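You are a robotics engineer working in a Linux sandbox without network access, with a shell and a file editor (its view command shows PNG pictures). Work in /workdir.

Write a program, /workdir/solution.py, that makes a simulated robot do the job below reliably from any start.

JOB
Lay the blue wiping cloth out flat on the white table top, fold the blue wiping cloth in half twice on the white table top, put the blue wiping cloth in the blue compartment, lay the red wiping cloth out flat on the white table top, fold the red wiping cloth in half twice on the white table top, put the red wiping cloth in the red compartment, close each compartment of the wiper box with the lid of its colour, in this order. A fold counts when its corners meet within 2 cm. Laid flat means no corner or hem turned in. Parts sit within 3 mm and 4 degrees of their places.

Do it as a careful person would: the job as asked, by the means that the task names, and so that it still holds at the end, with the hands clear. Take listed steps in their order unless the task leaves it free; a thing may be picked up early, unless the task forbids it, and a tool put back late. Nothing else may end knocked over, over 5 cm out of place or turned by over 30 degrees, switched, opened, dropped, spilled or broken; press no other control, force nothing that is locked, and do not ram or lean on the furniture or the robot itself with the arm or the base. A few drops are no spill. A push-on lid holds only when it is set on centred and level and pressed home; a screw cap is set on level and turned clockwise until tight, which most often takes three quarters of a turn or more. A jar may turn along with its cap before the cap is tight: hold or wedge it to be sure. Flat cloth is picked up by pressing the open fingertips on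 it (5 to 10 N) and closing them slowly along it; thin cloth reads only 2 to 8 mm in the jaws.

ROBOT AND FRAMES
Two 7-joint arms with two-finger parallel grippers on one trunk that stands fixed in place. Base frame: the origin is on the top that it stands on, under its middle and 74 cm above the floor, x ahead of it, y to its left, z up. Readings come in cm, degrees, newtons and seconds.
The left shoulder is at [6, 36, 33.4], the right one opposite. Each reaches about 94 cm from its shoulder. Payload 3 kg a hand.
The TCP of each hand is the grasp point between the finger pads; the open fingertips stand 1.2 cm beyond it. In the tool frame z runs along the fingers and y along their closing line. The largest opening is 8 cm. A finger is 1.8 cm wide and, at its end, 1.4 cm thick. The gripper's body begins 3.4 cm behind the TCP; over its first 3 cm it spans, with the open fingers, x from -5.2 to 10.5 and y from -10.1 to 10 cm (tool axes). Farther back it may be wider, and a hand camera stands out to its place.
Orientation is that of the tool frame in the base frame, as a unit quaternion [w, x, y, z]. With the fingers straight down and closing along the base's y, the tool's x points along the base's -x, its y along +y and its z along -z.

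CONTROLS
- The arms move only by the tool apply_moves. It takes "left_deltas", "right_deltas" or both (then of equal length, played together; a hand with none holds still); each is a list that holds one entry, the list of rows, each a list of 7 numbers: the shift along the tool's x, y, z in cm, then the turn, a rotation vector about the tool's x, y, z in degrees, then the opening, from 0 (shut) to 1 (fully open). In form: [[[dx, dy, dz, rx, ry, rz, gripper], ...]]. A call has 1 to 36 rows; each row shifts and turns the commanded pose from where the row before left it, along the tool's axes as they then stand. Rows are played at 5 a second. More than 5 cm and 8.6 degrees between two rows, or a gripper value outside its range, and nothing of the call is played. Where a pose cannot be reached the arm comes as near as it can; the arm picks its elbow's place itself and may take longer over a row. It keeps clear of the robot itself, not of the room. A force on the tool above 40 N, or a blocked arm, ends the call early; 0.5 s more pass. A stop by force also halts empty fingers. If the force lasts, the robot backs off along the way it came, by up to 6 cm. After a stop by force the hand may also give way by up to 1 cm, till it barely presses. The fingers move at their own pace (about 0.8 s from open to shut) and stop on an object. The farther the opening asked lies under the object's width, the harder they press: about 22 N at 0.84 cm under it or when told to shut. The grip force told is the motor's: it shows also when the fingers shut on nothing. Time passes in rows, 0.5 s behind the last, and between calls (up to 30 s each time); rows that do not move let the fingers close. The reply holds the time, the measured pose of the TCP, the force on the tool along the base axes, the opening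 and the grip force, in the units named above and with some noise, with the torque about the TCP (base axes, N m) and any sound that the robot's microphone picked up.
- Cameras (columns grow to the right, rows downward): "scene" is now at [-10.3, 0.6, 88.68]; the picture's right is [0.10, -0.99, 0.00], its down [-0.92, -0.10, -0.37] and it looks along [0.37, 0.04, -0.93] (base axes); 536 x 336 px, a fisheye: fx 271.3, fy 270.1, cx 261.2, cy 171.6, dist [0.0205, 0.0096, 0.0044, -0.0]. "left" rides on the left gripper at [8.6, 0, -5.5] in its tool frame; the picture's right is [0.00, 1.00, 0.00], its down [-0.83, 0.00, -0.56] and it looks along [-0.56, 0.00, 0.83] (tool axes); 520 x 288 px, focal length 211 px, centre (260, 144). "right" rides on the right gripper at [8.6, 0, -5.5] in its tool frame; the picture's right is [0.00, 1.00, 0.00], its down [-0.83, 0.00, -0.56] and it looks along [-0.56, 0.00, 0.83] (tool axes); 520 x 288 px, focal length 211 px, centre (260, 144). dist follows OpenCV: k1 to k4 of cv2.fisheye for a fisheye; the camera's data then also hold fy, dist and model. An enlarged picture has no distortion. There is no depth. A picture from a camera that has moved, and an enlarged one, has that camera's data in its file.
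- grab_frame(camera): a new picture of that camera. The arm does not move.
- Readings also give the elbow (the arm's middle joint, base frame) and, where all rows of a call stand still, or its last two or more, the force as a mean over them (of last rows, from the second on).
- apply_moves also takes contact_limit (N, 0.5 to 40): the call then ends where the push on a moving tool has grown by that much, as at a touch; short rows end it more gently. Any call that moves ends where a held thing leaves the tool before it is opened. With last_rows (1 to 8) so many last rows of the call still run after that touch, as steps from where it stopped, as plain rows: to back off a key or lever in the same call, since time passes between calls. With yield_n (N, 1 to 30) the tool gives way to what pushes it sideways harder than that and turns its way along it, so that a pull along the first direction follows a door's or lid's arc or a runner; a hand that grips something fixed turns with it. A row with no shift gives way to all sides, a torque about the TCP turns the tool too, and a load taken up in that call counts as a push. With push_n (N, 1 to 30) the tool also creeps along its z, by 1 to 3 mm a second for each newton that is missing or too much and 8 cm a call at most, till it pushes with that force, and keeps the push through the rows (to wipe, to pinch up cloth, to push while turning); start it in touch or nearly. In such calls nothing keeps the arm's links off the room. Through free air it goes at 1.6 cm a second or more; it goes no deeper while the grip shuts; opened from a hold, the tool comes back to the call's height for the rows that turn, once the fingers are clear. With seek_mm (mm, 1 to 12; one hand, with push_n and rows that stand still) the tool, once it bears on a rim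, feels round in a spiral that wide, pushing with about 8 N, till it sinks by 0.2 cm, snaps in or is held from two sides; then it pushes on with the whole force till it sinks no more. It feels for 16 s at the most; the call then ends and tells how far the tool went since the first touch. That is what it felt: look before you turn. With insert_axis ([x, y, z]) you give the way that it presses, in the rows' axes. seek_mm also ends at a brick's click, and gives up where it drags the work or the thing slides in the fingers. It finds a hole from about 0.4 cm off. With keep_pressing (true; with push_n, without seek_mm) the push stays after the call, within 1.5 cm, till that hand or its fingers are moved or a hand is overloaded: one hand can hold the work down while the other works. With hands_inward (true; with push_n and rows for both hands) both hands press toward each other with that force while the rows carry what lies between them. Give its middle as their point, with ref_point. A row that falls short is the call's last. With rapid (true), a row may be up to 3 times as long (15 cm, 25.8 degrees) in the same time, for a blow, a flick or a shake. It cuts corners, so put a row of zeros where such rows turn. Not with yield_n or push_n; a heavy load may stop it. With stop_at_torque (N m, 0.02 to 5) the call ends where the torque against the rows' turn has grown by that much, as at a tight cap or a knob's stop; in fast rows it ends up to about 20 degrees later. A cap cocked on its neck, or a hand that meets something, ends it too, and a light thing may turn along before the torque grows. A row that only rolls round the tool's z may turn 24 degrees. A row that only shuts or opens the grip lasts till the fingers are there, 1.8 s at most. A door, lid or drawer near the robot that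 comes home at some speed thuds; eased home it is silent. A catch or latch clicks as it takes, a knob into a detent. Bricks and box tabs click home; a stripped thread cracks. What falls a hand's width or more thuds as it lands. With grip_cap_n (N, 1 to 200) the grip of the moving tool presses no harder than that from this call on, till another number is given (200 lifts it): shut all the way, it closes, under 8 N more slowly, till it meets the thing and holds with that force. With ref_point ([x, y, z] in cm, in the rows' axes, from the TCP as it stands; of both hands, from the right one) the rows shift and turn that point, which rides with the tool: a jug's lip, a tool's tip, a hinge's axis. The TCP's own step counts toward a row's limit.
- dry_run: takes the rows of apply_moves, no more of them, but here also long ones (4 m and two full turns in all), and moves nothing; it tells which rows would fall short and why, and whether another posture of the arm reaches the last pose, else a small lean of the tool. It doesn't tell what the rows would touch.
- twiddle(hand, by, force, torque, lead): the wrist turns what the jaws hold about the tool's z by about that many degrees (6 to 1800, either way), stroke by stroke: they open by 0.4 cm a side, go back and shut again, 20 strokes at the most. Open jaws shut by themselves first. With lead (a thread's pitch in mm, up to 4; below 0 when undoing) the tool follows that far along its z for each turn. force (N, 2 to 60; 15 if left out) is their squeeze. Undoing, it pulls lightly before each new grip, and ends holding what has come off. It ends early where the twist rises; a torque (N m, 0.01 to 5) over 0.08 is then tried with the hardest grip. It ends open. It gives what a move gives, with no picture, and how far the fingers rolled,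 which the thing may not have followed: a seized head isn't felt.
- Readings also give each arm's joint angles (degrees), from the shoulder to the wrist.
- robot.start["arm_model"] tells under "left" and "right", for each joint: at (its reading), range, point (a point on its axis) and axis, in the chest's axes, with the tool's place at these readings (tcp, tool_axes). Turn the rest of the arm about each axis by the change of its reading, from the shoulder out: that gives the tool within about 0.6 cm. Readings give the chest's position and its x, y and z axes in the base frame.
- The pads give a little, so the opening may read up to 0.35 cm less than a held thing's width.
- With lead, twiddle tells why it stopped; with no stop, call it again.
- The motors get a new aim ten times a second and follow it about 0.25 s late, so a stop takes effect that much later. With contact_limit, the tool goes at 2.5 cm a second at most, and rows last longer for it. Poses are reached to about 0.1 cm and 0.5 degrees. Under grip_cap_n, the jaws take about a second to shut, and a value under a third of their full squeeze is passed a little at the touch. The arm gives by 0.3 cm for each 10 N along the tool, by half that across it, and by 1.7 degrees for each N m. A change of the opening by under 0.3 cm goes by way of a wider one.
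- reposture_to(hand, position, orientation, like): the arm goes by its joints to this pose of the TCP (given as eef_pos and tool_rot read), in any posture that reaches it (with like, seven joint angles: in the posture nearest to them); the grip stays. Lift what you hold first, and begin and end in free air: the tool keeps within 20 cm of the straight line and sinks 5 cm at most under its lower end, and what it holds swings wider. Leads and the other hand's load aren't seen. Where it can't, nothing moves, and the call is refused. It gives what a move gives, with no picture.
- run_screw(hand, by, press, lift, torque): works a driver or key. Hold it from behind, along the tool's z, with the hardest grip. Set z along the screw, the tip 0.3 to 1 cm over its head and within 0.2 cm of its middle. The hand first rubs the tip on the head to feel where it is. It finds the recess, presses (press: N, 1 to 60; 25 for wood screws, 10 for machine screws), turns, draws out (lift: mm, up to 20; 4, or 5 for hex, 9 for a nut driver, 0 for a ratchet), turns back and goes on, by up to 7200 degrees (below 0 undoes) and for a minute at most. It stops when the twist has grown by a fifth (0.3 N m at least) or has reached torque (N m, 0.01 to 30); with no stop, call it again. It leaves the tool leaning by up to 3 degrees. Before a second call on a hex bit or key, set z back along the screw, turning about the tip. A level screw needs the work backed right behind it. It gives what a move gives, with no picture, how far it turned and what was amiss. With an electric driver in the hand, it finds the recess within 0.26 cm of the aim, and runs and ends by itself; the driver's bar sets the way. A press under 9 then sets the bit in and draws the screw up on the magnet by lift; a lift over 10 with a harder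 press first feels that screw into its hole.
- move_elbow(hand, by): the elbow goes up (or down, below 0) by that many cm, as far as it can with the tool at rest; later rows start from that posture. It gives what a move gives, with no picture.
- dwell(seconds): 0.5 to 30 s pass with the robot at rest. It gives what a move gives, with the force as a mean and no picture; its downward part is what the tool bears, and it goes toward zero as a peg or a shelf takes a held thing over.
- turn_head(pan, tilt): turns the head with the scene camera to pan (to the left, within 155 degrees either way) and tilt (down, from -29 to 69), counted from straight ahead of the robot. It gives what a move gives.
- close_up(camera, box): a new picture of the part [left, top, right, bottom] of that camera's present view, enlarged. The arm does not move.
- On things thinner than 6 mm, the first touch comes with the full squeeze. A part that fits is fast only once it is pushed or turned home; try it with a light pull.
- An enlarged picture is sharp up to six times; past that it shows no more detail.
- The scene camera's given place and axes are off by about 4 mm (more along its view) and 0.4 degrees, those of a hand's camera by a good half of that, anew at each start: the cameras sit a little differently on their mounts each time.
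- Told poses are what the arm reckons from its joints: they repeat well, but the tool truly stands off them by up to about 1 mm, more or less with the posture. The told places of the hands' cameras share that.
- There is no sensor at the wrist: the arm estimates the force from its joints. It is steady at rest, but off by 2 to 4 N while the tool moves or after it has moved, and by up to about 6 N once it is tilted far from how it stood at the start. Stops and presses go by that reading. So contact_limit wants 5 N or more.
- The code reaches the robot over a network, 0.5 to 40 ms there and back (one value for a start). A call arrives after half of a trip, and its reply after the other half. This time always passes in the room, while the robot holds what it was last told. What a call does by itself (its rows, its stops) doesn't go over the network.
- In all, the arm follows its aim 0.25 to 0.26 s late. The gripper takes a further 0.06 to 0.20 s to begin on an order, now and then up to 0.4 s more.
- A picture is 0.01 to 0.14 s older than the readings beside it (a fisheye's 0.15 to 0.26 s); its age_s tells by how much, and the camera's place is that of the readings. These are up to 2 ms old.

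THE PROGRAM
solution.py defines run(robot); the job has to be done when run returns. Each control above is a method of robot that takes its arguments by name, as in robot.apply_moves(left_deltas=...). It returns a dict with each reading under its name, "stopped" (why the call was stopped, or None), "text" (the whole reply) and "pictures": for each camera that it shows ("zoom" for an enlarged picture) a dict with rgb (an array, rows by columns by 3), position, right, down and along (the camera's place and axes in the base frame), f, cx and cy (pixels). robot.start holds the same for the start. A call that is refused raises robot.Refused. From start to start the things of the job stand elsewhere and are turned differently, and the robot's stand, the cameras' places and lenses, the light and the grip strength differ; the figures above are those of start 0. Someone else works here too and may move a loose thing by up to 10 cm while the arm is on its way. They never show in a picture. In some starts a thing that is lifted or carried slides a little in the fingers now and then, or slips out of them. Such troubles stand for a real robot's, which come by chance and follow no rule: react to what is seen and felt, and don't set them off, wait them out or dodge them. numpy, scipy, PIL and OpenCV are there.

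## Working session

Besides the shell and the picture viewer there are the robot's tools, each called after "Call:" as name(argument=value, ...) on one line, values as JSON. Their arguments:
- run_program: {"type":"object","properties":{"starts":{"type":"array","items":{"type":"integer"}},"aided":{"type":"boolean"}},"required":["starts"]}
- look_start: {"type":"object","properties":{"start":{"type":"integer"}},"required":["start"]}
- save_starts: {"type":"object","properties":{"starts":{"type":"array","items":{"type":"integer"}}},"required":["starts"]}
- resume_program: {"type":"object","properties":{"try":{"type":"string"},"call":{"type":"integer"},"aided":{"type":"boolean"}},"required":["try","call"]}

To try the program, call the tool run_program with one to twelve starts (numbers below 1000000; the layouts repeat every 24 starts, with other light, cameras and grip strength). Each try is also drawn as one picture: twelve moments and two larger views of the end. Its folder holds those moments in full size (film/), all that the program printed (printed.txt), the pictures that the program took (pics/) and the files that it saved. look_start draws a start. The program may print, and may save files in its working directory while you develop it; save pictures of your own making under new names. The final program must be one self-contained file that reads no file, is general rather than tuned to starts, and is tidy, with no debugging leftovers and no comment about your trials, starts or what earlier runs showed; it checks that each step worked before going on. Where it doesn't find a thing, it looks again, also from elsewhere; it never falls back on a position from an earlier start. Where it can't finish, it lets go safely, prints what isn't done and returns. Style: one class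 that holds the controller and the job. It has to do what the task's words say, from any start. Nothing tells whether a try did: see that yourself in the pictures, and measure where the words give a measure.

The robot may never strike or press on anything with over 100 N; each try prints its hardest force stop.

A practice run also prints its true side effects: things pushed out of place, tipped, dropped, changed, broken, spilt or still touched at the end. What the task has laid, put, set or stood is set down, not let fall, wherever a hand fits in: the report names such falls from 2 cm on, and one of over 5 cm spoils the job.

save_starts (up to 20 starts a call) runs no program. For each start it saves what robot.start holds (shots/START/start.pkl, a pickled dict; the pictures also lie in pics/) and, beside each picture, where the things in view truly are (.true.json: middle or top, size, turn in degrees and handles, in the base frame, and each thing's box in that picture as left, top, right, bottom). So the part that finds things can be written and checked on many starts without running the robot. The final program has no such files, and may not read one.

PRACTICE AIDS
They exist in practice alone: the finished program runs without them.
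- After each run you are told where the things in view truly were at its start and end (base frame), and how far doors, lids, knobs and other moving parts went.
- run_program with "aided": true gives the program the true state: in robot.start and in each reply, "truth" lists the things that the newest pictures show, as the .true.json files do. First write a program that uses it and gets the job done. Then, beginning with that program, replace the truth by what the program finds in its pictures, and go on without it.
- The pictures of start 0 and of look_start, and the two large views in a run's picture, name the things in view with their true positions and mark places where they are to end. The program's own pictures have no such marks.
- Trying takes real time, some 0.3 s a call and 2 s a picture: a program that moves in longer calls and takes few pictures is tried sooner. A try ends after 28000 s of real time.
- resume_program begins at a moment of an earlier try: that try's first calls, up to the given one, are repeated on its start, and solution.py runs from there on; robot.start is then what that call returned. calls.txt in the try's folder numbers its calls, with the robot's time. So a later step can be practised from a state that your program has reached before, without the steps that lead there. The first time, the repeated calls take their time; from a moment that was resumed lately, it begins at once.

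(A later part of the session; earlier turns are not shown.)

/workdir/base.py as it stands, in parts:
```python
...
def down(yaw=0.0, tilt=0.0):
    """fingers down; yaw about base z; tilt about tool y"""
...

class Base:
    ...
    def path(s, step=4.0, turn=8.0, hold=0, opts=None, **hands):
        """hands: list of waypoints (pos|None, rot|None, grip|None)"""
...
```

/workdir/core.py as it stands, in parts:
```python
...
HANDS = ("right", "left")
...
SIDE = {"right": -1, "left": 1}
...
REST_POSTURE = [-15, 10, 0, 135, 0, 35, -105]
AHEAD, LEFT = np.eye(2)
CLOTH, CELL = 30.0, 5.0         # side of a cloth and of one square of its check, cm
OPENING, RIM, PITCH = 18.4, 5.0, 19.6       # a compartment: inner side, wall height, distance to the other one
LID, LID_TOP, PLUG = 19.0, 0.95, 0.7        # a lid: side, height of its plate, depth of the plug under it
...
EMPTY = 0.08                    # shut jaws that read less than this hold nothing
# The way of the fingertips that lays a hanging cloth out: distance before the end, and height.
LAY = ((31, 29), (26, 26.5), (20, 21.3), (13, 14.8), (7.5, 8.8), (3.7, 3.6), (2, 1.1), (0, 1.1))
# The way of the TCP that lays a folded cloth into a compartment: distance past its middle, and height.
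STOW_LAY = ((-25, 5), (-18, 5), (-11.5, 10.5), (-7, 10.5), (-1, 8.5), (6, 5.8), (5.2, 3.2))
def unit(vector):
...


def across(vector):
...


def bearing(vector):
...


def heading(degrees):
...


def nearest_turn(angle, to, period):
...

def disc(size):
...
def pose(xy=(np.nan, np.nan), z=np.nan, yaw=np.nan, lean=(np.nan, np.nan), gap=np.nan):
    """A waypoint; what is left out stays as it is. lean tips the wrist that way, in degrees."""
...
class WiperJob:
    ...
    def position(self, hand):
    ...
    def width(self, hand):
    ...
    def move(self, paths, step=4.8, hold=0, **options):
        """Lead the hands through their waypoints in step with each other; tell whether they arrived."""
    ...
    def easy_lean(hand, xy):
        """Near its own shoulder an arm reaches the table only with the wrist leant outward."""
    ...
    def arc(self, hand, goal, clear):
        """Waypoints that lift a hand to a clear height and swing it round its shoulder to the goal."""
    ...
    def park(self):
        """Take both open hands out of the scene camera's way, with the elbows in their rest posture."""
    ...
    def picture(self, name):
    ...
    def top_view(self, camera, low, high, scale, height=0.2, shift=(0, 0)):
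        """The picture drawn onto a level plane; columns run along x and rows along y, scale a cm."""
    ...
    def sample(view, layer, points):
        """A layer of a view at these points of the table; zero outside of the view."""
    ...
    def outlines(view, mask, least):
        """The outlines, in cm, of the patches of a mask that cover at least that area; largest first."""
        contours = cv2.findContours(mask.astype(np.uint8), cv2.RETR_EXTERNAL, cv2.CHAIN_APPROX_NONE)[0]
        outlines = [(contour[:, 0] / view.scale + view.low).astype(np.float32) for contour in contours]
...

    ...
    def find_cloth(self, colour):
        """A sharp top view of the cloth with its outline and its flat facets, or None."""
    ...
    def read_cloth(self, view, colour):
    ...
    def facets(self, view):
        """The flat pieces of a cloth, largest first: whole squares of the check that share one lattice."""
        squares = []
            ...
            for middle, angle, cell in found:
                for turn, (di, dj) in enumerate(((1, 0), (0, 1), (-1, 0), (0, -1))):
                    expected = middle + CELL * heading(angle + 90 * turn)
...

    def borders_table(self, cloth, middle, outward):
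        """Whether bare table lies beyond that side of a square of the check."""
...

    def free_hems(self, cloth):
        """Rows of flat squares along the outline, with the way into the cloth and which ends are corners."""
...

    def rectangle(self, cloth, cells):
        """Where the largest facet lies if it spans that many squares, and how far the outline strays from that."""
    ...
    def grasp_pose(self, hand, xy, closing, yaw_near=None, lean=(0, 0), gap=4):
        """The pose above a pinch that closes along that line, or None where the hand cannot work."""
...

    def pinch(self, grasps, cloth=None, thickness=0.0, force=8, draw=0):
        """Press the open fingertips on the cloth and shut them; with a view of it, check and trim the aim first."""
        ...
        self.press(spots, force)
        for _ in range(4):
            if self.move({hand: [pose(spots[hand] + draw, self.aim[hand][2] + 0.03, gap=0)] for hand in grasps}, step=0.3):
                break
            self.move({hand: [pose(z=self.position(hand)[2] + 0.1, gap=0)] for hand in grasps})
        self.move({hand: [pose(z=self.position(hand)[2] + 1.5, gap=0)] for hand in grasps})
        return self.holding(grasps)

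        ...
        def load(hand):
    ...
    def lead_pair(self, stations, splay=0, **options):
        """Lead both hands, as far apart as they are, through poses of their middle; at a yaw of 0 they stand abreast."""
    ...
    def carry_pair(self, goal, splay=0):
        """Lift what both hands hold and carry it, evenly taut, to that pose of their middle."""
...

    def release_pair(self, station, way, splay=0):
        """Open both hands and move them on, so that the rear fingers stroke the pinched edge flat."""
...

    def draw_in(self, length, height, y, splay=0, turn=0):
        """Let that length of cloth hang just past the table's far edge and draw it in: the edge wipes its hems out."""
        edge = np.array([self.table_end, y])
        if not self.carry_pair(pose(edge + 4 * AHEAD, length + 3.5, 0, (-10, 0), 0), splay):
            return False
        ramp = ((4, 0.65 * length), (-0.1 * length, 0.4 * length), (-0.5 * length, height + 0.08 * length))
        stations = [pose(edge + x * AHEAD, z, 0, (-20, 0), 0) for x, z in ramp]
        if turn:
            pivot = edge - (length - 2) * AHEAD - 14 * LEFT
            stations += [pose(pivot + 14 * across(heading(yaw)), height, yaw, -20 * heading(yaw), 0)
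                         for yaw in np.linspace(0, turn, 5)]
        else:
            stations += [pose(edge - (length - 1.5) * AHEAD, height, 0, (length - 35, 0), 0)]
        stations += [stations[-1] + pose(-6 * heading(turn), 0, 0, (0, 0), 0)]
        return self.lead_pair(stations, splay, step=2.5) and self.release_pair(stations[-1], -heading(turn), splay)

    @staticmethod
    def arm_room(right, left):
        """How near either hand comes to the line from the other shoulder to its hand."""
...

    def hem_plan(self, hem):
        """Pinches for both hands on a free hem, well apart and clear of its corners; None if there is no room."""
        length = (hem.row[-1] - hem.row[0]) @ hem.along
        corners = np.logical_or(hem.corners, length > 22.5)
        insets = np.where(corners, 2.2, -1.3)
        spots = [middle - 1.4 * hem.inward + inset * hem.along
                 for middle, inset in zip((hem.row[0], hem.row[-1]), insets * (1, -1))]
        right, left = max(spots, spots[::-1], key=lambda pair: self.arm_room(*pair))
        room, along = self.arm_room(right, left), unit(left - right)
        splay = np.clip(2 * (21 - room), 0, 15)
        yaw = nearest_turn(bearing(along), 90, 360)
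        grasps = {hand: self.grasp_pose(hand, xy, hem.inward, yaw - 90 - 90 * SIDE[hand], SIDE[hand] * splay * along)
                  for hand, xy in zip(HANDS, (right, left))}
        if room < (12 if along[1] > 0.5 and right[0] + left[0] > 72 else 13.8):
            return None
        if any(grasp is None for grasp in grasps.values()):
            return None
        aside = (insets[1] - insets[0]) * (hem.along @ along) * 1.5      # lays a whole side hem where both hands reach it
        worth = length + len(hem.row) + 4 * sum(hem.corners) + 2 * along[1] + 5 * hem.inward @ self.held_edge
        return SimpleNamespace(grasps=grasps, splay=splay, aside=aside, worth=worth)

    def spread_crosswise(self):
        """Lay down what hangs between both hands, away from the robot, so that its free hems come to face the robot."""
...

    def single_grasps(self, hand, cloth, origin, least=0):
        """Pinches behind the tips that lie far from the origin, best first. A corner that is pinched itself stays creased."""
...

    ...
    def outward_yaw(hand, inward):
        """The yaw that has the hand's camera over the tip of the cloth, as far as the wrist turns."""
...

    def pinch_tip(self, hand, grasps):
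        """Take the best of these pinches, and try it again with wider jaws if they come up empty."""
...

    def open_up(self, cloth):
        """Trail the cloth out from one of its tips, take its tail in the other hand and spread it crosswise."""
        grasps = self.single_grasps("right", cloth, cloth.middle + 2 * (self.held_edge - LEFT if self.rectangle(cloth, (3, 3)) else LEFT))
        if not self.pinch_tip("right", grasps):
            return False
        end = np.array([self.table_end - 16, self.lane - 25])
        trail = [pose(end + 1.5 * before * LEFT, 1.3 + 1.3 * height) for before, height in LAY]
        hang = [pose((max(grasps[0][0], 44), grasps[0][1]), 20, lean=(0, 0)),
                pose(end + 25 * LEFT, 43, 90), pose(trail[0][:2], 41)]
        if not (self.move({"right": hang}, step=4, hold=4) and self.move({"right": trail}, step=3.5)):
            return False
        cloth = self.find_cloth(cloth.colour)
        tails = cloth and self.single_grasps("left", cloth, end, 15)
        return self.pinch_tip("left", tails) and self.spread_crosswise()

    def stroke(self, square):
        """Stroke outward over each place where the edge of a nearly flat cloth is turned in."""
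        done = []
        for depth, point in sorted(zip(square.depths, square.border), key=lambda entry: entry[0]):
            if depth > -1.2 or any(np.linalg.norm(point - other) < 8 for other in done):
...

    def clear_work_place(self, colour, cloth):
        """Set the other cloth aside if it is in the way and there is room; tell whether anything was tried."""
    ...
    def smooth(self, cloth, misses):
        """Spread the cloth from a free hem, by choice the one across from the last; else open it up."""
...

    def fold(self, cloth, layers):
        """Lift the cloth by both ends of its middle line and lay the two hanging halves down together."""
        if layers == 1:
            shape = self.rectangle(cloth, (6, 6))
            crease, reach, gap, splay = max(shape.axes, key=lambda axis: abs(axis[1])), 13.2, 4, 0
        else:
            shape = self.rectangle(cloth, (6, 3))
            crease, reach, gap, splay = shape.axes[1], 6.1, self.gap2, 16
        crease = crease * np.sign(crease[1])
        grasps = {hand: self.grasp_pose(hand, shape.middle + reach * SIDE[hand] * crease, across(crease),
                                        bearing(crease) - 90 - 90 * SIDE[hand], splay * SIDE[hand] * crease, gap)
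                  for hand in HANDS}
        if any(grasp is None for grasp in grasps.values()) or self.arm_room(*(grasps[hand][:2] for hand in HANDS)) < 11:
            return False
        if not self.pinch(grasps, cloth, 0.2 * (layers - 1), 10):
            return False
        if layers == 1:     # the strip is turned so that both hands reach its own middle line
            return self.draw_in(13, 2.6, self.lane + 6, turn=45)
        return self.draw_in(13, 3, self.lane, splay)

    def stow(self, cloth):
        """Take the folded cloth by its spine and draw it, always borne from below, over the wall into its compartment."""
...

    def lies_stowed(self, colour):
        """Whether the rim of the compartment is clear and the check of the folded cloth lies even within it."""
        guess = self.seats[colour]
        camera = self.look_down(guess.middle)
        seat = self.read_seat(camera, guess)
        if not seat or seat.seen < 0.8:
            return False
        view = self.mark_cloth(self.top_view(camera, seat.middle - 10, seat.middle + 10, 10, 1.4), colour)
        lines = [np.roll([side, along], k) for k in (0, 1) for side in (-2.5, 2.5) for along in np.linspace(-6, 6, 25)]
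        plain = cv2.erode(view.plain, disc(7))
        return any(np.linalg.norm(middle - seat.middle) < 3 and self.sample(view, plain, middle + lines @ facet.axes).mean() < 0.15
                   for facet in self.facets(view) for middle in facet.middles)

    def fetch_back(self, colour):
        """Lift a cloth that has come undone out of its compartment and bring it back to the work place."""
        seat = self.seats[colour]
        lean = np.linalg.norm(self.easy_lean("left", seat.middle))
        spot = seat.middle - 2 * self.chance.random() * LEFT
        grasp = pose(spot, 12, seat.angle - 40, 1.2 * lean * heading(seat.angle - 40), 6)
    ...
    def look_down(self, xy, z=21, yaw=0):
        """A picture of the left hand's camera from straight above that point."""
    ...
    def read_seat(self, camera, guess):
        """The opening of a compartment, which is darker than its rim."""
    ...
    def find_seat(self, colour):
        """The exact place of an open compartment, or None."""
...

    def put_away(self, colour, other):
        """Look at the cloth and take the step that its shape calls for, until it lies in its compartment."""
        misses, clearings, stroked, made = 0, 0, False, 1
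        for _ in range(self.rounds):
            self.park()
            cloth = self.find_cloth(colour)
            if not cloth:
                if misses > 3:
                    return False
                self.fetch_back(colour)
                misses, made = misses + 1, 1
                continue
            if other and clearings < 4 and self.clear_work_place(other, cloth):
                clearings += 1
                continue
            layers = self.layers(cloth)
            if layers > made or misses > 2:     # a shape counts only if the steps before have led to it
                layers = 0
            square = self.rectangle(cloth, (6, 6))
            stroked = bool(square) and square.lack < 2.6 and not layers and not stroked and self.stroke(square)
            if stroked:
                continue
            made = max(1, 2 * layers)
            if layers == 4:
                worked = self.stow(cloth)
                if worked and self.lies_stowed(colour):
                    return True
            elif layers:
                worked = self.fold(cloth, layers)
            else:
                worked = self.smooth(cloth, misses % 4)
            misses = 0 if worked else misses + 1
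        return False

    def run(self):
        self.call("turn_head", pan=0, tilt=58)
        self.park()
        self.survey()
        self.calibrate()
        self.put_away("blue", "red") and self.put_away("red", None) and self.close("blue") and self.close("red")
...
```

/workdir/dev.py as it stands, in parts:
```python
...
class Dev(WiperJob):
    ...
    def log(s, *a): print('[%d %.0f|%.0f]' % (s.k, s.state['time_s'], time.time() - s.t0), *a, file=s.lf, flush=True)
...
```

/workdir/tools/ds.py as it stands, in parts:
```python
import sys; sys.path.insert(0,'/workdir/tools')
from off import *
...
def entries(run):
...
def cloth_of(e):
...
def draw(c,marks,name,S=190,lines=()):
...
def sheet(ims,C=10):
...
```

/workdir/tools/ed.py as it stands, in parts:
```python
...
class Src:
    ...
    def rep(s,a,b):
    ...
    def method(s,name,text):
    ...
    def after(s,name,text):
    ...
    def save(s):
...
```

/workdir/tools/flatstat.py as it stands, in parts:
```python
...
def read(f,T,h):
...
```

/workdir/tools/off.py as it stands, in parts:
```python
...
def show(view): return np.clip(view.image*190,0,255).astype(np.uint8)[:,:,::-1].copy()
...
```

View /workdir/view/a.png

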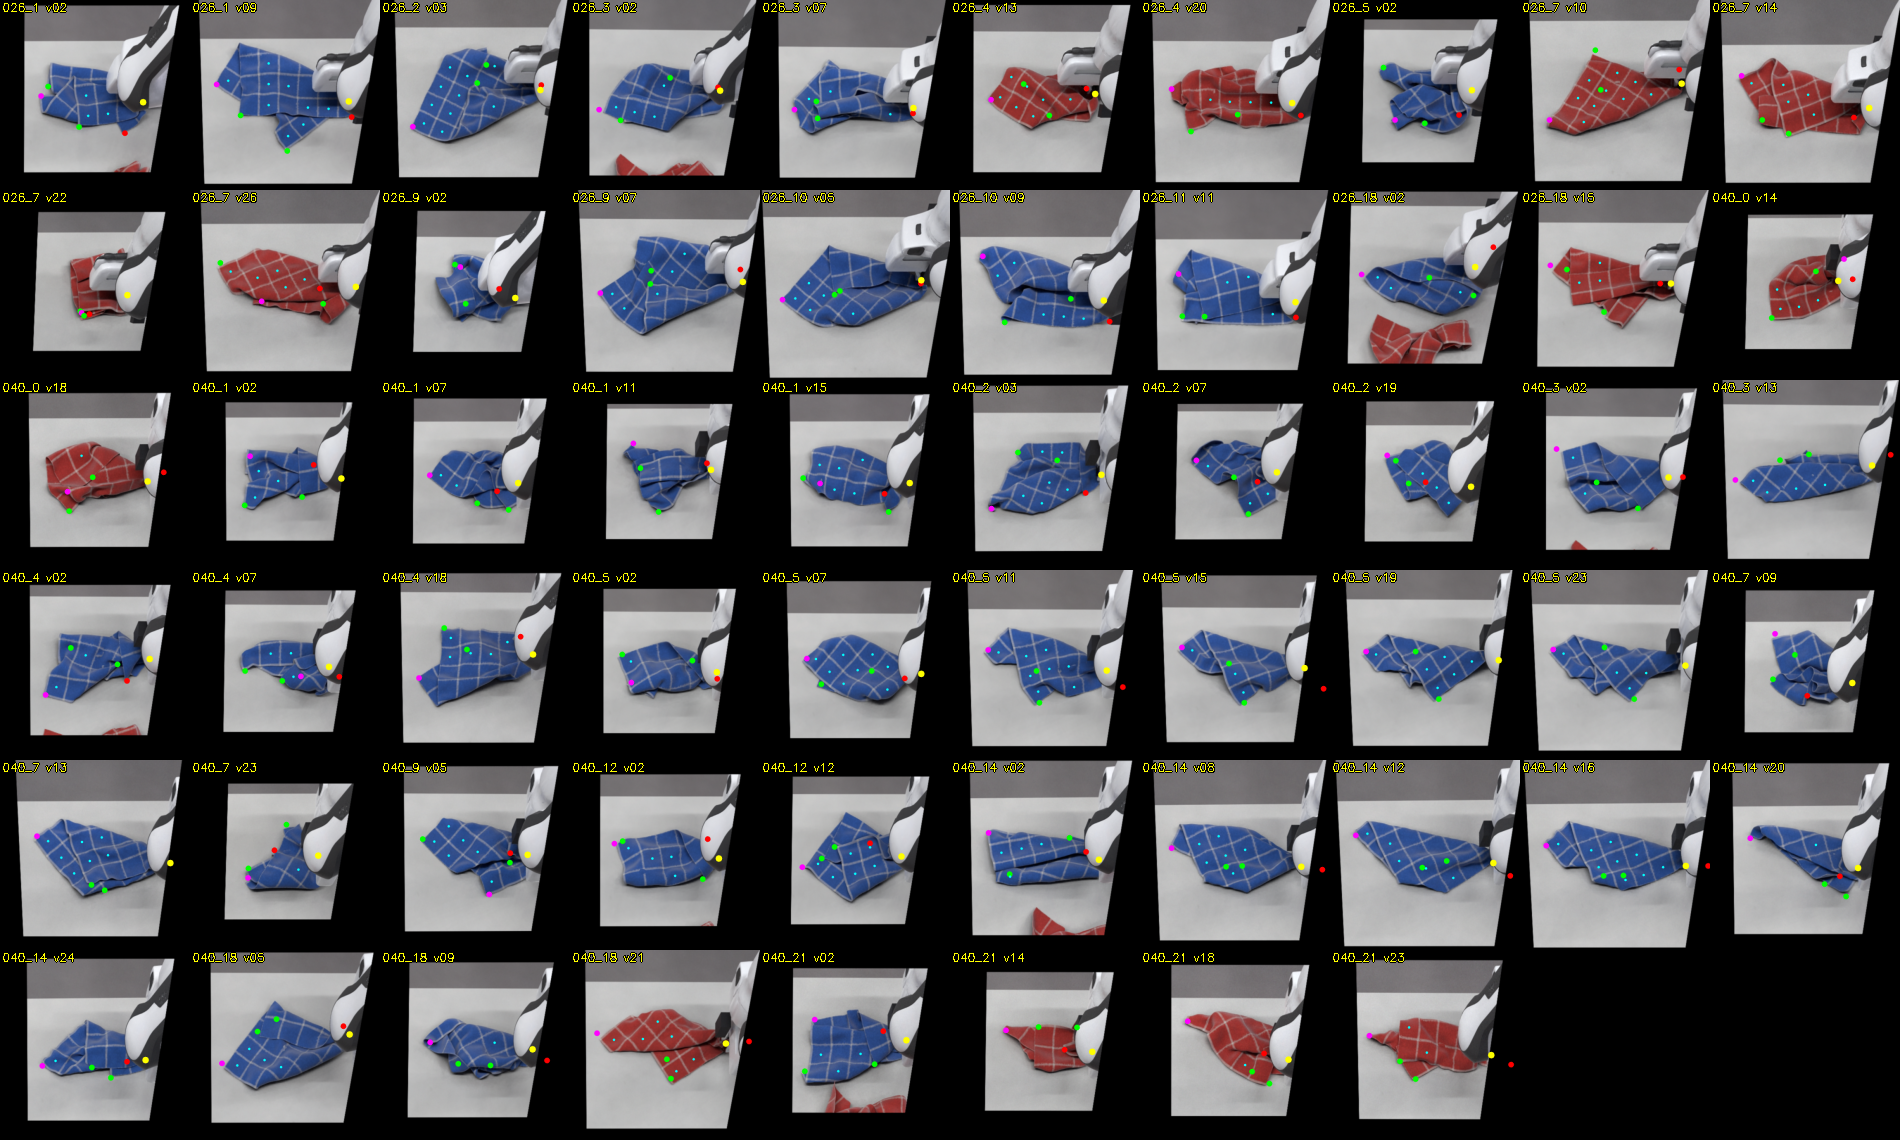

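```bash
cd /workdir && cp core.py old/core_040.py && cat tools/ed.py && cat > /tmp/e.py <<'EOF'
import sys; sys.path.insert(0,'/workdir/tools'); from ed import *
s=Src()
s.method('free_hems','''    def hems(self, cloth):
        """Stretches of the outline that run along a row of flat squares; free counts the squares that reach it."""
        hems = []
        for facet, way in product(cloth.facets, WAYS):
            outward = way @ facet.axes
            row = facet.middles[facet.cells @ way == (facet.cells @ way).max()]
            places = (cloth.outline - row.mean(0)) @ np.transpose([outward, across(outward)])
            places = np.roll(places, -np.argmin(np.hypot(places[:, 0] - CELL / 2, 4 * places[:, 1])), 0)
            astray = np.abs(places[:, 0] - places[0, 0]) > 1.6 + 0.12 * np.abs(places[:, 1])
            if 1 < places[0, 0] < 7 and astray.any():
                hems.append(SimpleNamespace(middle=row.mean(0), outward=outward, squares=len(row),
                                            places=places[np.arange(-np.argmax(astray[::-1]), np.argmax(astray))],
                                            free=sum(self.borders_table(cloth, middle, outward) for middle in row)))
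        return hems
''')
s.rep('AHEAD, LEFT = np.eye(2)\n','AHEAD, LEFT = np.eye(2)\nWAYS = np.array([(1, 0), (0, 1), (-1, 0), (0, -1)])\n')
s.rep('enumerate(((1, 0), (0, 1), (-1, 0), (0, -1)))','enumerate(WAYS)')
s.method('hem_plan','''    def hem_plan(self, hem):
        """Pinches for both hands on a hem, as clear of its ends as there is room; None if there is too little."""
        outs, alongs = hem.places.T
        for inset in (4.7, 3.5, 2.3):
            ends = [np.argmin(np.abs(alongs - end)) for end in (alongs.min() + inset, alongs.max() - inset)]
            spots = [hem.middle + (min(outs[end], 2.3 if hem.free else 7) - 0.9) * hem.outward
                     + alongs[end] * across(hem.outward) for end in ends]
            right, left = max(spots, spots[::-1], key=lambda pair: self.arm_room(*pair))
            room, along = self.arm_room(right, left), unit(left - right)
            splay = np.clip(2 * (21 - room), 0, 15)
            yaw = nearest_turn(bearing(along), 90, 360)
            grasps = {hand: self.grasp_pose(hand, xy, hem.outward, yaw - 90 - 90 * SIDE[hand], SIDE[hand] * splay * along)
                      for hand, xy in zip(HANDS, (right, left))}
            needed = 12 if along[1] > 0.5 and right[0] + left[0] > 72 else 13.8
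            if room > needed and all(grasp is not None for grasp in grasps.values()):
                worth = np.ptp(alongs) + hem.squares + 2 * hem.free + 2 * along[1] - 6 * hem.outward @ self.held_edge
                return SimpleNamespace(grasps=grasps, splay=splay, worth=worth)
        return None
''')
s.save()
EOF
python3 /tmp/e.py; cat > /tmp/t.py <<'EOF'
import sys; sys.path.insert(0,'/workdir/tools')
from ds import *
E=[e for r in ('040','026') for e in entries(r) if not e.trail and e.last in ('l','H') and 270<e.area<740 and '(6, 3) lack 0' not in e.line]
print(len(E)); ims=[]; n=0
for e in E[::2][:70]:
    c=cloth_of(e); J.held_edge=AHEAD if (e.last=='l' or e.name[:3]=='026') else -AHEAD
    P=sorted(filter(None,map(J.hem_plan,J.hems(c))),key=lambda p:-p.worth); n+=bool(P)
    L=[(g[:2]-2*across(heading(g[3])),g[:2]+2*across(heading(g[3])),(0,255,0) if i==0 else (0,160,255)) for i,p in list(enumerate(P[:2]))[::-1] for g in p.grasps.values()]
    ims.append(draw(c,[(p,(255,0,255),6) for p in e.C]+[(m,(255,255,0),3) for f in c.facets for m in f.middles],e.name+' '+' '.join('%.0f'%p.worth for p in P[:2]),lines=L))
sheet(ims); print(n)
EOF
python3 /tmp/t.py
```

```text
import re
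class Src:
    def __init__(s,f='/workdir/core.py'): s.f=f; s.t=open(f).read()
    def rep(s,a,b):
        assert s.t.count(a)==1,(s.t.count(a),a); s.t=s.t.replace(a,b)
    def span(s,name):
        m=re.search(r'(    @\w+\n)?    def %s\(.*?\n(?=\n(    @|    def |    # ---|\n)|\Z)'%name,s.t,re.S); assert m,name; return m.span()
    def method(s,name,text):
        a,b=s.span(name); s.t=s.t[:a]+(text.strip('\n')+'\n'+s.t[b:] if text else s.t[b+1:])
    def after(s,name,text):
        a,b=s.span(name); s.t=s.t[:b]+'\n'+text.strip('\n')+'\n'+s.t[b:]
    def save(s):
        open(s.f,'w').write(s.t); t=open('/workdir/core.py').read()+open('/workdir/dev.py').read(); compile(t,'solution.py','exec'); open('/workdir/solution.py','w').write(t)
136
62
```

View /workdir/view/a.png

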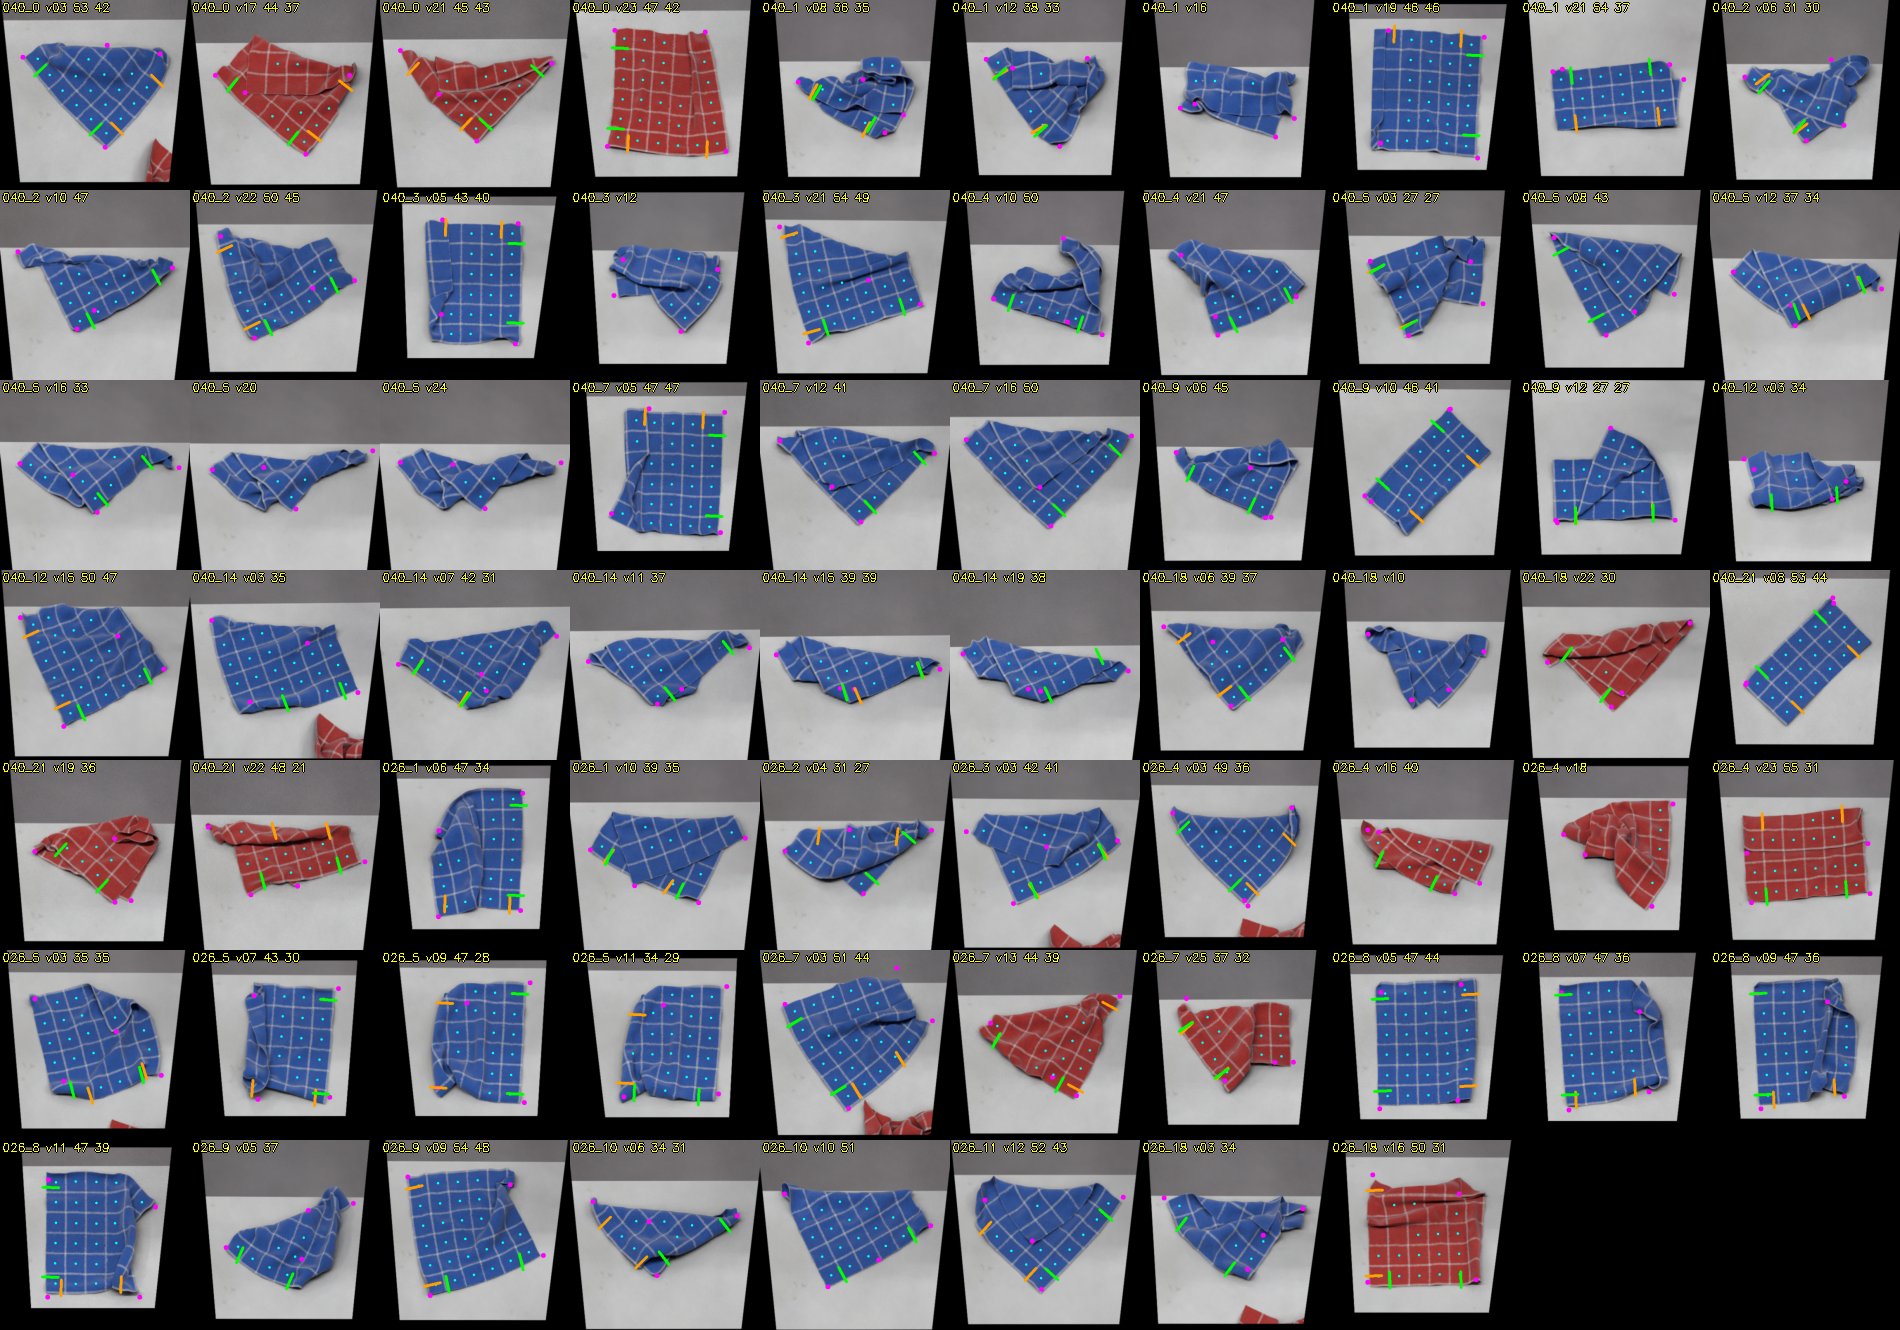

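```bash
cd /workdir && grep -n "def hems\|def hem_plan\|free_hems" core.py && cat > /tmp/e.py <<'EOF'
import sys; sys.path.insert(0,'/workdir/tools'); from ed import *
s=Src()
s.rep('ends = [np.argmin(np.abs(alongs - end)) for','ends = [np.argmin(np.abs(alongs - end) - 0.2 * outs) for')
s.method('spread_crosswise','')
s.rep('''# The way of the fingertips that lays a hanging cloth out: distance before the end, and height.
LAY = ((31, 29), (26, 26.5), (20, 21.3), (13, 14.8), (7.5, 8.8), (3.7, 3.6), (2, 1.1), (0, 1.1))''',
'''# The way of the TCP that trails a hanging cloth out on the table: distance before the end, and height.
TRAIL = ((46.5, 39), (39, 35.8), (30, 29), (19.5, 20.5), (11.2, 12.7), (5.5, 6), (3, 2.7), (0, 2.7))''')
s.rep('def pinch(self, grasps, cloth=None, thickness=0.0, force=8, draw=0):','def pinch(self, grasps, cloth=None, thickness=0.0, force=8, slowly=False, draw=0):')
s.rep('''        for _ in range(4):
            if self.move({hand: [pose(spots[hand] + draw, self.aim[hand][2] + 0.03, gap=0)] for hand in grasps}, step=0.3):
                break
            self.move({hand: [pose(z=self.position(hand)[2] + 0.1, gap=0)] for hand in grasps})
''','''        for _ in range(4):
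            if self.shut(spots, slowly, draw):
                break
''')
s.after('press','''    def shut(self, spots, slowly, draw):
        """Shut the jaws while the hands go on by draw. Short strokes with rests between them take all layers alike."""
        paths = {}
        count = int(max(map(self.width, spots)) / 0.65) + 1 if slowly else 1
        for hand, xy in spots.items():
            self.aim[hand][6] = self.width(hand)
            stops = np.linspace(self.aim[hand], pose(xy + draw, self.aim[hand][2] + 0.03 * (not slowly), gap=0), count + 1)
            paths[hand] = stops[1:]
        return self.move(paths, step=0.4 if slowly else 0.3)
''')
s.method('draw_in','''    def draw_in(self, length, height, y, splay=0, turn=0):
        """Let that length of cloth hang just past the table's far edge and draw it in: the edge wipes its hems out."""
        edge = np.array([self.table_end, y])
        if not self.carry_pair(pose(edge + 4 * AHEAD, length + 3.5, 0, (-10, 0), 0), splay):
            return False
        ramp = ((4, 0.65 * length), (-0.1 * length, 0.4 * length), (-0.5 * length, height + 0.08 * length))
        stations = [pose(edge + x * AHEAD, z, 0, (-20, 0), 0) for x, z in ramp]
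        if turn:
            pivot = edge - (length - 2) * AHEAD - 14 * LEFT
            stations += [pose(pivot + 14 * across(heading(yaw)), height, yaw, -20 * heading(yaw), 0)
                         for yaw in np.linspace(0, turn, 5)]
            stations += [stations[-1] + pose(-6 * heading(turn), 0, 0, (0, 0), 0)]
        else:       # near the trunk the wrists have to lean away from it
            stations += [pose(edge - (length + 4) * AHEAD, height, 0, (np.interp(length, [13, 27], [-20, 8]), 0), 0)]
        return self.lead_pair(stations, splay, step=2.5) and self.release_pair(stations[-1], -heading(turn), splay)
''')
s.method('release_pair','''    def release_pair(self, station, way, splay):
        """Open both hands and move them on, so that the rear fingers stroke the pinched edge flat; then lift them."""
        self.held_edge = way
        lean = min(0, 1.5 * station[4:6] @ way) * way
        stations = [pose(station[:2] + ahead * way, station[2] + rise, station[3], lean + share * (station[4:6] - lean), 3.2)
                    for ahead, rise, share in ((0.5, 0, 1), (3, -0.2, 0.4), (6, -0.3, 0), (5, 5, 0), (-8, 8, 0))]
        return self.lead_pair(stations[:3], splay, step=1.3) and self.lead_pair(stations[3:], splay)
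''')
s.method('single_grasps','''    def tip_grasp(self, hand, cloth, origin, least=0):
        """A pinch behind the tip that lies farthest from the origin, by choice a sharp and flat one; or None."""
        choices = []
        for tip in cv2.convexHull(cv2.approxPolyDP(cloth.outline, 1.0, True))[:, 0]:
            ring = tip + 4 * heading(np.arange(0, 360, 5)).T
            covered = ring[self.sample(cloth, cloth.mask, ring) > 0]
            if len(covered) < 6:
                continue
            inward = unit(covered.mean(0) - tip)
            spot = tip + 3.2 * inward
            # Cloth rises between the fingers best when they close along its weave.
            weave = [axis for facet in cloth.facets for axis in facet.axes
                     if np.linalg.norm(facet.middles - spot, axis=1).min() < 2]
            closing = max(weave, key=lambda axis: abs(axis @ across(inward)), default=across(inward))
            grasp = self.grasp_pose(hand, spot, closing, self.outward_yaw(hand, inward))
            if grasp is not None and np.linalg.norm(spot - origin) > least:
                worth = np.linalg.norm(tip - origin) + 4 * bool(weave) - 0.12 * max(18, len(covered))
                choices.append((worth + 2 * self.chance.random(), grasp))
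        return max(choices, key=lambda choice: choice[0], default=(0, None))[1]
''')
s.method('pinch_tip','''    def pinch_tip(self, hand, cloth, origin, least=0):
        """Pinch a tip of the cloth, and try it again with wider jaws if they come up empty."""
        grasp = self.tip_grasp(hand, cloth, origin, least)
        return grasp is not None and any(self.pinch({hand: np.r_[grasp[:6], gap]}, thickness=0.2) for gap in (4, 5.5))
''')
s.method('open_up','''    def open_up(self, cloth):
        """Trail the cloth out from one of its tips; unless that frees a hem, spread it between this tip and its tail."""
        if not self.pinch_tip("right", cloth, cloth.middle + 3 * self.held_edge):
            return False
        end = np.array([self.table_end - 16, self.lane - 25])
        trail = [pose(end + before * LEFT, height) for before, height in TRAIL]
        hang = [pose(np.maximum(self.aim["right"][:2], (44, -np.inf)), 20, lean=(0, 0)),
                pose(end + 25 * LEFT, 43, 90), pose(trail[0][:2], 41)]
        if not (self.move({"right": hang}, step=4, hold=4) and self.move({"right": trail}, step=3.5)):
            return False
        self.held_edge = -LEFT
        cloth = self.find_cloth(cloth.colour)
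        if not cloth or any(hem.free > 2 and self.hem_plan(hem) for hem in self.hems(cloth)):
            return True
        if not self.pinch_tip("left", cloth, end, 15):
            return False
        apart = np.linalg.norm(self.aim["left"][:2] - end)
        return self.draw_in(np.interp(apart, [25, 35], [27, 21]), 2.8, self.lane + 1)
''')
s.method('smooth','''    def smooth(self, cloth, afresh, misses):
        """Spread the cloth from a hem, by choice the one across from the last; else open it up."""
        plans = list(filter(None, map(self.hem_plan, self.hems(cloth))))
        if not plans or afresh:
            return self.open_up(cloth)
        plan = max(plans, key=lambda plan: plan.worth + (5 + 10 * misses) * self.chance.random())
        return self.pinch(plan.grasps, cloth) and self.draw_in(27, 2.4, self.lane + 1, plan.splay)
''')
s.after('stroke','''    def corner_stands_up(self, cloth):
        """Look from beyond it at the far right corner, which both folds leave on top with nothing to weigh it down."""
        square = self.rectangle(cloth, (6, 6))
        corner = max(square.border, key=lambda point: point @ (AHEAD - LEFT))
        outward = unit(corner - square.middle)
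        self.move({"right": self.arc("right", pose(corner + 7 * outward, 15, bearing(-outward), (0, 0), 8), 15)}, hold=2)
        seen = self.read_cloth(self.top_view(self.picture("right"), corner - 12, corner + 12, 10), cloth.colour)
        if not seen or not seen.facets:
            return False
        inner = corner - 10.25 * outward
        inner = min(seen.facets[0].middles, key=lambda middle: np.linalg.norm(middle - inner))
        self.shortfall = 10.25 - ((seen.outline - inner) @ outward).max()
        return self.shortfall > 1.7
''')
s.method('fold','''    def fold(self, cloth, layers):
        """Lift the cloth by both ends of its middle line and lay the two hanging halves down together."""
        if layers == 1:
            shape = self.rectangle(cloth, (6, 6))
            crease, reach, gap, splay = max(shape.axes, key=lambda axis: abs(axis[1])), 13.2, 3.8, 0
        else:
            shape = self.rectangle(cloth, (6, 3))
            crease, reach, gap, splay = shape.axes[1], 6.1, 5.4, 16
        crease = crease * np.sign(crease[1])
        grasps = {hand: self.grasp_pose(hand, shape.middle + reach * SIDE[hand] * crease, across(crease),
                                        bearing(crease) - 90 - 90 * SIDE[hand], splay * SIDE[hand] * crease, gap)
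                  for hand in HANDS}
        if any(grasp is None for grasp in grasps.values()) or self.arm_room(*(grasps[hand][:2] for hand in HANDS)) < 11:
            return False
        if not self.pinch(grasps, cloth, 0.2 * (layers - 1), 6 + 2 * layers, slowly=True):
            return False
        if layers == 1:     # the strip is turned so that both hands reach its own middle line
            return self.draw_in(13, 2.6, self.lane + 6, turn=45)
        return self.draw_in(13, 3, self.lane, splay)
''')
s.rep('cv2.RETR_EXTERNAL','cv2.RETR_LIST')
s.method('layers','''    def fits(self, cloth, cells, lack, excess):
        """Whether the cloth lies as a rectangle of that many squares, with its edge no farther in or out than that."""
        shape = self.rectangle(cloth, cells)
        return bool(shape) and shape.squares >= 0.83 * np.prod(cells) and shape.lack < lack and shape.excess < excess

    def read_pad(self, view):
        """The top of a cloth folded twice: a square whose four white lines run on between eight more plain ones."""
        lines = [np.roll([side, along], k) for k in (0, 1) for side in (-2.5, 2.5) for along in np.linspace(-6.3, 6.3, 25)]
        insides = list(product((-5.8, -4, 0, 4, 5.8), repeat=2))
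        near_line = view.mask & (1 - cv2.erode(view.plain, disc(1.3 * view.scale)))
        for facet in view.facets:
            for middle in facet.middles:
                if (self.sample(view, near_line, middle + lines @ facet.axes).mean() > 0.95
                        and self.sample(view, view.plain, middle + insides @ facet.axes).mean() > 0.95):
                    return SimpleNamespace(middle=middle, axes=facet.axes, view=view)
        return None

    def neat_pad(self, cloth):
        """The cloth as seen from straight above, if it is folded twice and its layers cover each other; else None."""
        view = self.top_view(self.look_down(cloth.middle), cloth.middle - 12, cloth.middle + 12, 10, 0.9)
        pad = self.read_cloth(view, cloth.colour) and self.read_pad(view)
        if not pad:
            return None
        pad.spine = max(*pad.axes, *-pad.axes, key=lambda axis: axis @ self.held_edge)
        places = (view.outline - pad.middle) @ np.transpose([pad.spine, across(pad.spine)])
        self.extents = np.r_[places.max(0), -places.min(0)]
        # What the upper half has too much at the spine, the lower half lacks at the hems.
        return pad if np.abs(places).max() < 9.2 and places[:, 0].max() < 8.4 else None
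''')
s.method('stow','''    def stow(self, pad):
        """Take the folded cloth by its spine and draw it, always borne from below, over the wall into its compartment."""
        seat, spine = self.find_seat(pad.view.colour), pad.spine
        if not seat:
            return False
        lean = np.linalg.norm(self.easy_lean("left", seat.middle))
        grasp = self.grasp_pose("left", pad.middle + 7.2 * spine, spine, bearing(-across(spine)), -lean * across(spine), 4.8)
        if grasp is None or not self.pinch({"left": grasp}, pad.view, 0.4 + lean / 100, draw=-2.4 * spine):
            return False
        way = across(heading(seat.angle))
        turn = [pose(pad.middle + 5.5 * heading(yaw + 90) + 8 * share * way, 5, yaw, lean * heading(yaw))
                for share, yaw in np.linspace((0, grasp[3]), (1, seat.angle), 5)]
        arrived = self.move({"left": turn + [pose(seat.middle + ahead * way, z) for ahead, z in STOW_LAY]}, step=1.6)
        self.held_edge = heading(self.aim["left"][3] + 90)
        return arrived and self.move({"left": [pose(gap=2.5), pose(), pose(z=12)]}, step=1.5)
''')
s.method('lies_stowed','''    def lies_stowed(self, colour):
        """Whether the folded cloth lies clear of the walls of its compartment, with no hem slipped out from under it."""
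        camera = self.look_down(self.seats[colour].middle)
        seat = self.read_seat(camera, self.seats[colour])
        if not seat or seat.seen < 0.8:
            return False
        view = self.top_view(camera, seat.middle - 11, seat.middle + 11, 10, 1.3)
        pad = self.read_cloth(view, colour) and self.read_pad(view)
        if not pad:
            return False
        walls = np.transpose([heading(seat.angle), heading(seat.angle + 90)])
        bright = view.image.min(2)
        white = np.argwhere((bright > 1.7 * np.median(bright[view.plain > 0])).T) / view.scale + view.low
        white = white[np.abs((white - seat.middle) @ walls).max(1) < OPENING / 2 - 0.6]
        corners = pad.middle + 7.5 * (WAYS + np.roll(WAYS, 1, 0)) @ pad.axes
        self.extents = [np.percentile(np.abs((white - pad.middle) @ pad.axes.T), 99.8), np.abs((corners - seat.middle) @ walls).max()]
        return self.extents[0] < 9.3 and self.extents[1] < OPENING / 2 + 1.3
''')
s.method('put_away','''    def put_away(self, colour, other):
        """Look at the cloth and take the step that its shape calls for, until it lies in its compartment."""
        misses = clearings = spreads = turn_overs = 0
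        folds, stroked = 0, False       # a shape counts as folded only if the steps before have led to it
        self.held_edge = LEFT
        for _ in range(self.rounds):
            self.park()
            cloth = self.find_cloth(colour)
            if not cloth:
                if misses > 4:
                    return False
                self.fetch_back(colour)
                misses, folds = misses + 1, 0
                continue
            if other and clearings < 4 and self.clear_work_place(other, cloth):
                clearings += 1
                continue
            stuck = misses % 4 == 3
            flat = not stuck and self.fits(cloth, (6, 6), 1.75 if stroked else 1.35, 2.0)
            stroked = not flat and not stroked and self.fits(cloth, (6, 6), 2.3, 2.0) and self.stroke(cloth)
            if stroked:
                continue
            if flat and turn_overs < 2 and self.corner_stands_up(cloth):
                flat, turn_overs = False, turn_overs + 1
            pad = folds == 2 and not stuck and cloth.area < 280 and self.neat_pad(cloth)
            if pad:
                worked = self.stow(pad)
                if worked and self.lies_stowed(colour):
                    return True
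            elif folds and not stuck and self.fits(cloth, (6, 3), 1.5, 1.4):
                worked, folds = self.fold(cloth, 2), 2
            elif flat:
                worked, folds = self.fold(cloth, 1), 1
            else:
                spreads = 0 if cloth.area > 600 else spreads + 1
                worked, folds = self.smooth(cloth, stuck or spreads % 5 == 4, misses % 4), 0
            misses = 0 if worked else misses + 1
        return False
''')
s.rep('''    def stroke(self, square):
        """Stroke outward over each place where the edge of a nearly flat cloth is turned in."""
        done = []''','''    def stroke(self, cloth):
        """Stroke outward over each place where the edge of a nearly flat cloth is turned in."""
        square, done = self.rectangle(cloth, (6, 6)), []''')
s.save()
EOF
python3 /tmp/e.py; cat > /tmp/t.py <<'EOF'
import sys; sys.path.insert(0,'/workdir/tools')
from ds import *
ims=[]
for d in sorted(glob.glob('/workdir/runs/0[234]*')):
    try: L=open(d+'/log.txt').read().split('\n')
    except: continue
    for i,l in enumerate(L):
        if '>> inbox' in l:
            k=int(l[1:].split()[0]); fs=glob.glob(d+'/pics/%03d_left.png'%k)
            print(d,l[:90],fs)
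EOF
python3 /tmp/t.py; ls runs/040_start3/pics | head -50 | tr '\n' ' '; sed -n 126,129p runs/040_start3/calls.txt
```

```text
358:    def hems(self, cloth):
520:    def hem_plan(self, hem):
551:        corners = [hem.row[end] for hem in self.free_hems(cloth) for end in (0, -1) if hem.corners[end]]
628:        plans = list(filter(None, map(self.hem_plan, self.free_hems(cloth))))
/workdir/runs/026_start18 [172 322|1060] >> inbox open 0.26 top 8.4 pair 4.0 all 11.8 [[45.4,19.4,1.2],[53.3,24.9,1. []
/workdir/runs/026_start4 [139 258|820] >> inbox open 0.27 top 2.6 pair 2.1 all 2.4 [[55.4,29.9,1.1],[53.9,31.1,2.6] []
/workdir/runs/026_start7 [109 205|623] >> inbox open 0.32 top 6.7 pair 5.5 all 16.1 [[42.0,24.6,0.1],[46.9,23.3,2.2 []
/workdir/runs/030_start1 [173 361|1069] >> inbox True open 0.27 top 2.8 pair 1.7 all 2.6 [[56.7,34.0,1.7],[55.4,33. []
/workdir/runs/040_start0 [151 302|919] >> inbox True open 0.27 top 4.1 pair 3.6 all 5.3 [[53.2,29.9,4.1],[55.7,31.1 []
/workdir/runs/040_start18 [249 537|1632] >> inbox True open 0.27 top 2.8 pair 1.2 all 1.8 [[54.4,27.6,0.7],[53.8,26. []
/workdir/runs/040_start21 [132 285|864] >> inbox True open 0.19 top 6.5 pair 4.6 all 6.0 [[47.3,31.0,0.7],[47.6,29.9 []
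/workdir/runs/040_start3 [128 274|874] >> inbox False open 0.26 top 2.4 pair 1.3 all 1.6 [[55.7,32.5,0.9],[55.5,32. []
000_left.json 000_left.png 000_right.json 000_right.png 000_scene.json 000_scene.png 004_scene.json 004_scene.png 005_right.json 005_right.png 006_left.json 006_left.png 008_left.json 008_left.png 011_left.json 011_left.png 014_left.json 014_left.png 016_scene.json 016_scene.png 017_zoom.json 017_zoom.png 030_scene.json 030_scene.png 031_zoom.json 031_zoom.png 048_scene.json 048_scene.png 049_zoom.json 049_zoom.png 061_scene.json 061_scene.png 062_zoom.json 062_zoom.png 064_right.json 064_right.png 065_left.json 065_left.png 082_scene.json 082_scene.png 083_zoom.json 083_zoom.png 086_right.json 086_right.png 087_left.json 087_left.png 102_scene.json 102_scene.png 103_zoom.json 103_zoom.png 126 272.2 s apply_moves
127 274.3 s apply_moves
128 274.3 s grab_frame
129 278.0 s apply_moves
```

```bash
cd /workdir && cat > /tmp/e.py <<'EOF'
import sys; sys.path.insert(0,'/workdir/tools'); from ed import *
s=Src()
s.rep('''        for _ in range(4):
            if self.shut(spots, slowly, draw):
                break
''','''        self.shut(grasps, slowly, draw)
''')
s.rep('slowly=False, draw=0)','slowly=False, draw=(0, 0))')
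s.method('shut','''    def shut(self, hands, slowly, draw):
        """Shut the jaws while the hands go on by draw. Rows at rest wait for the fingers, and take all layers alike."""
        def strokes():
            return int(max(map(self.width, hands)) / 0.65) + 1

        changes = {hand: pose(draw, 0 if slowly else 0.03, 0, (0, 0), -self.aim[hand][6]) for hand in hands}
        paths = {hand: self.aim[hand] + np.linspace(0, change, strokes() + 1) for hand, change in changes.items()}
        for _ in range(4):
            if self.move({hand: path[-strokes():] for hand, path in paths.items()}):
                break
            for path in paths.values():
                path[:, 2] += 0.05
''')
s.save()
EOF
python3 /tmp/e.py; cat > /tmp/t.py <<'EOF'
import sys; sys.path.insert(0,'/workdir/tools')
from ds import *
ims=[]
for d in '026_start4 030_start1 040_start0 040_start18 040_start21 040_start3'.split():
    fs=[f for f in sorted(glob.glob('/workdir/runs/'+d+'/pics/*_left.png')) if (lambda p: abs(p[0]-48.3)<1 and p[1]>30 and abs(p[2]-30.4)<1)(json.load(open(f[:-4]+'.json'))['position'])]
    cam=load(fs[-1]); J.seats['blue']=SimpleNamespace(middle=cam['position'][:2],angle=0); J.look_down=lambda *a,**k:cam; J.extents=None
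    print(d,J.lies_stowed('blue'),J.extents)
    m=cam['position'][:2]; v=J.top_view(cam,m-11,m+11,10,1.3); J.read_cloth(v,'blue'); b=v.image.min(2); w=b>1.7*np.median(b[v.plain>0])
    print([len(f.cells) for f in v.facets])
    ims.append(np.vstack([up(show(v)),up(np.dstack([v.plain*200,w*255,v.mask*100]).astype(np.uint8))]))
cv2.imwrite('view/a.png',cv2.resize(np.hstack(ims),None,fx=1.4,fy=1.4))
EOF
python3 /tmp/t.py
```

```text
026_start4 True [np.float64(9.25756768957229), np.float64(8.286264079328255)]
[3]
030_start1 False [np.float64(9.367416895493308), np.float64(9.793135023607705)]
[6]
040_start0 True [np.float64(8.61923591958125), np.float64(7.703157761834241)]
[5]
040_start18 True [np.float64(8.244461274273263), np.float64(10.301000430507617)]
[5]
040_start21 False None
[2]
040_start3 False None
[7]
```

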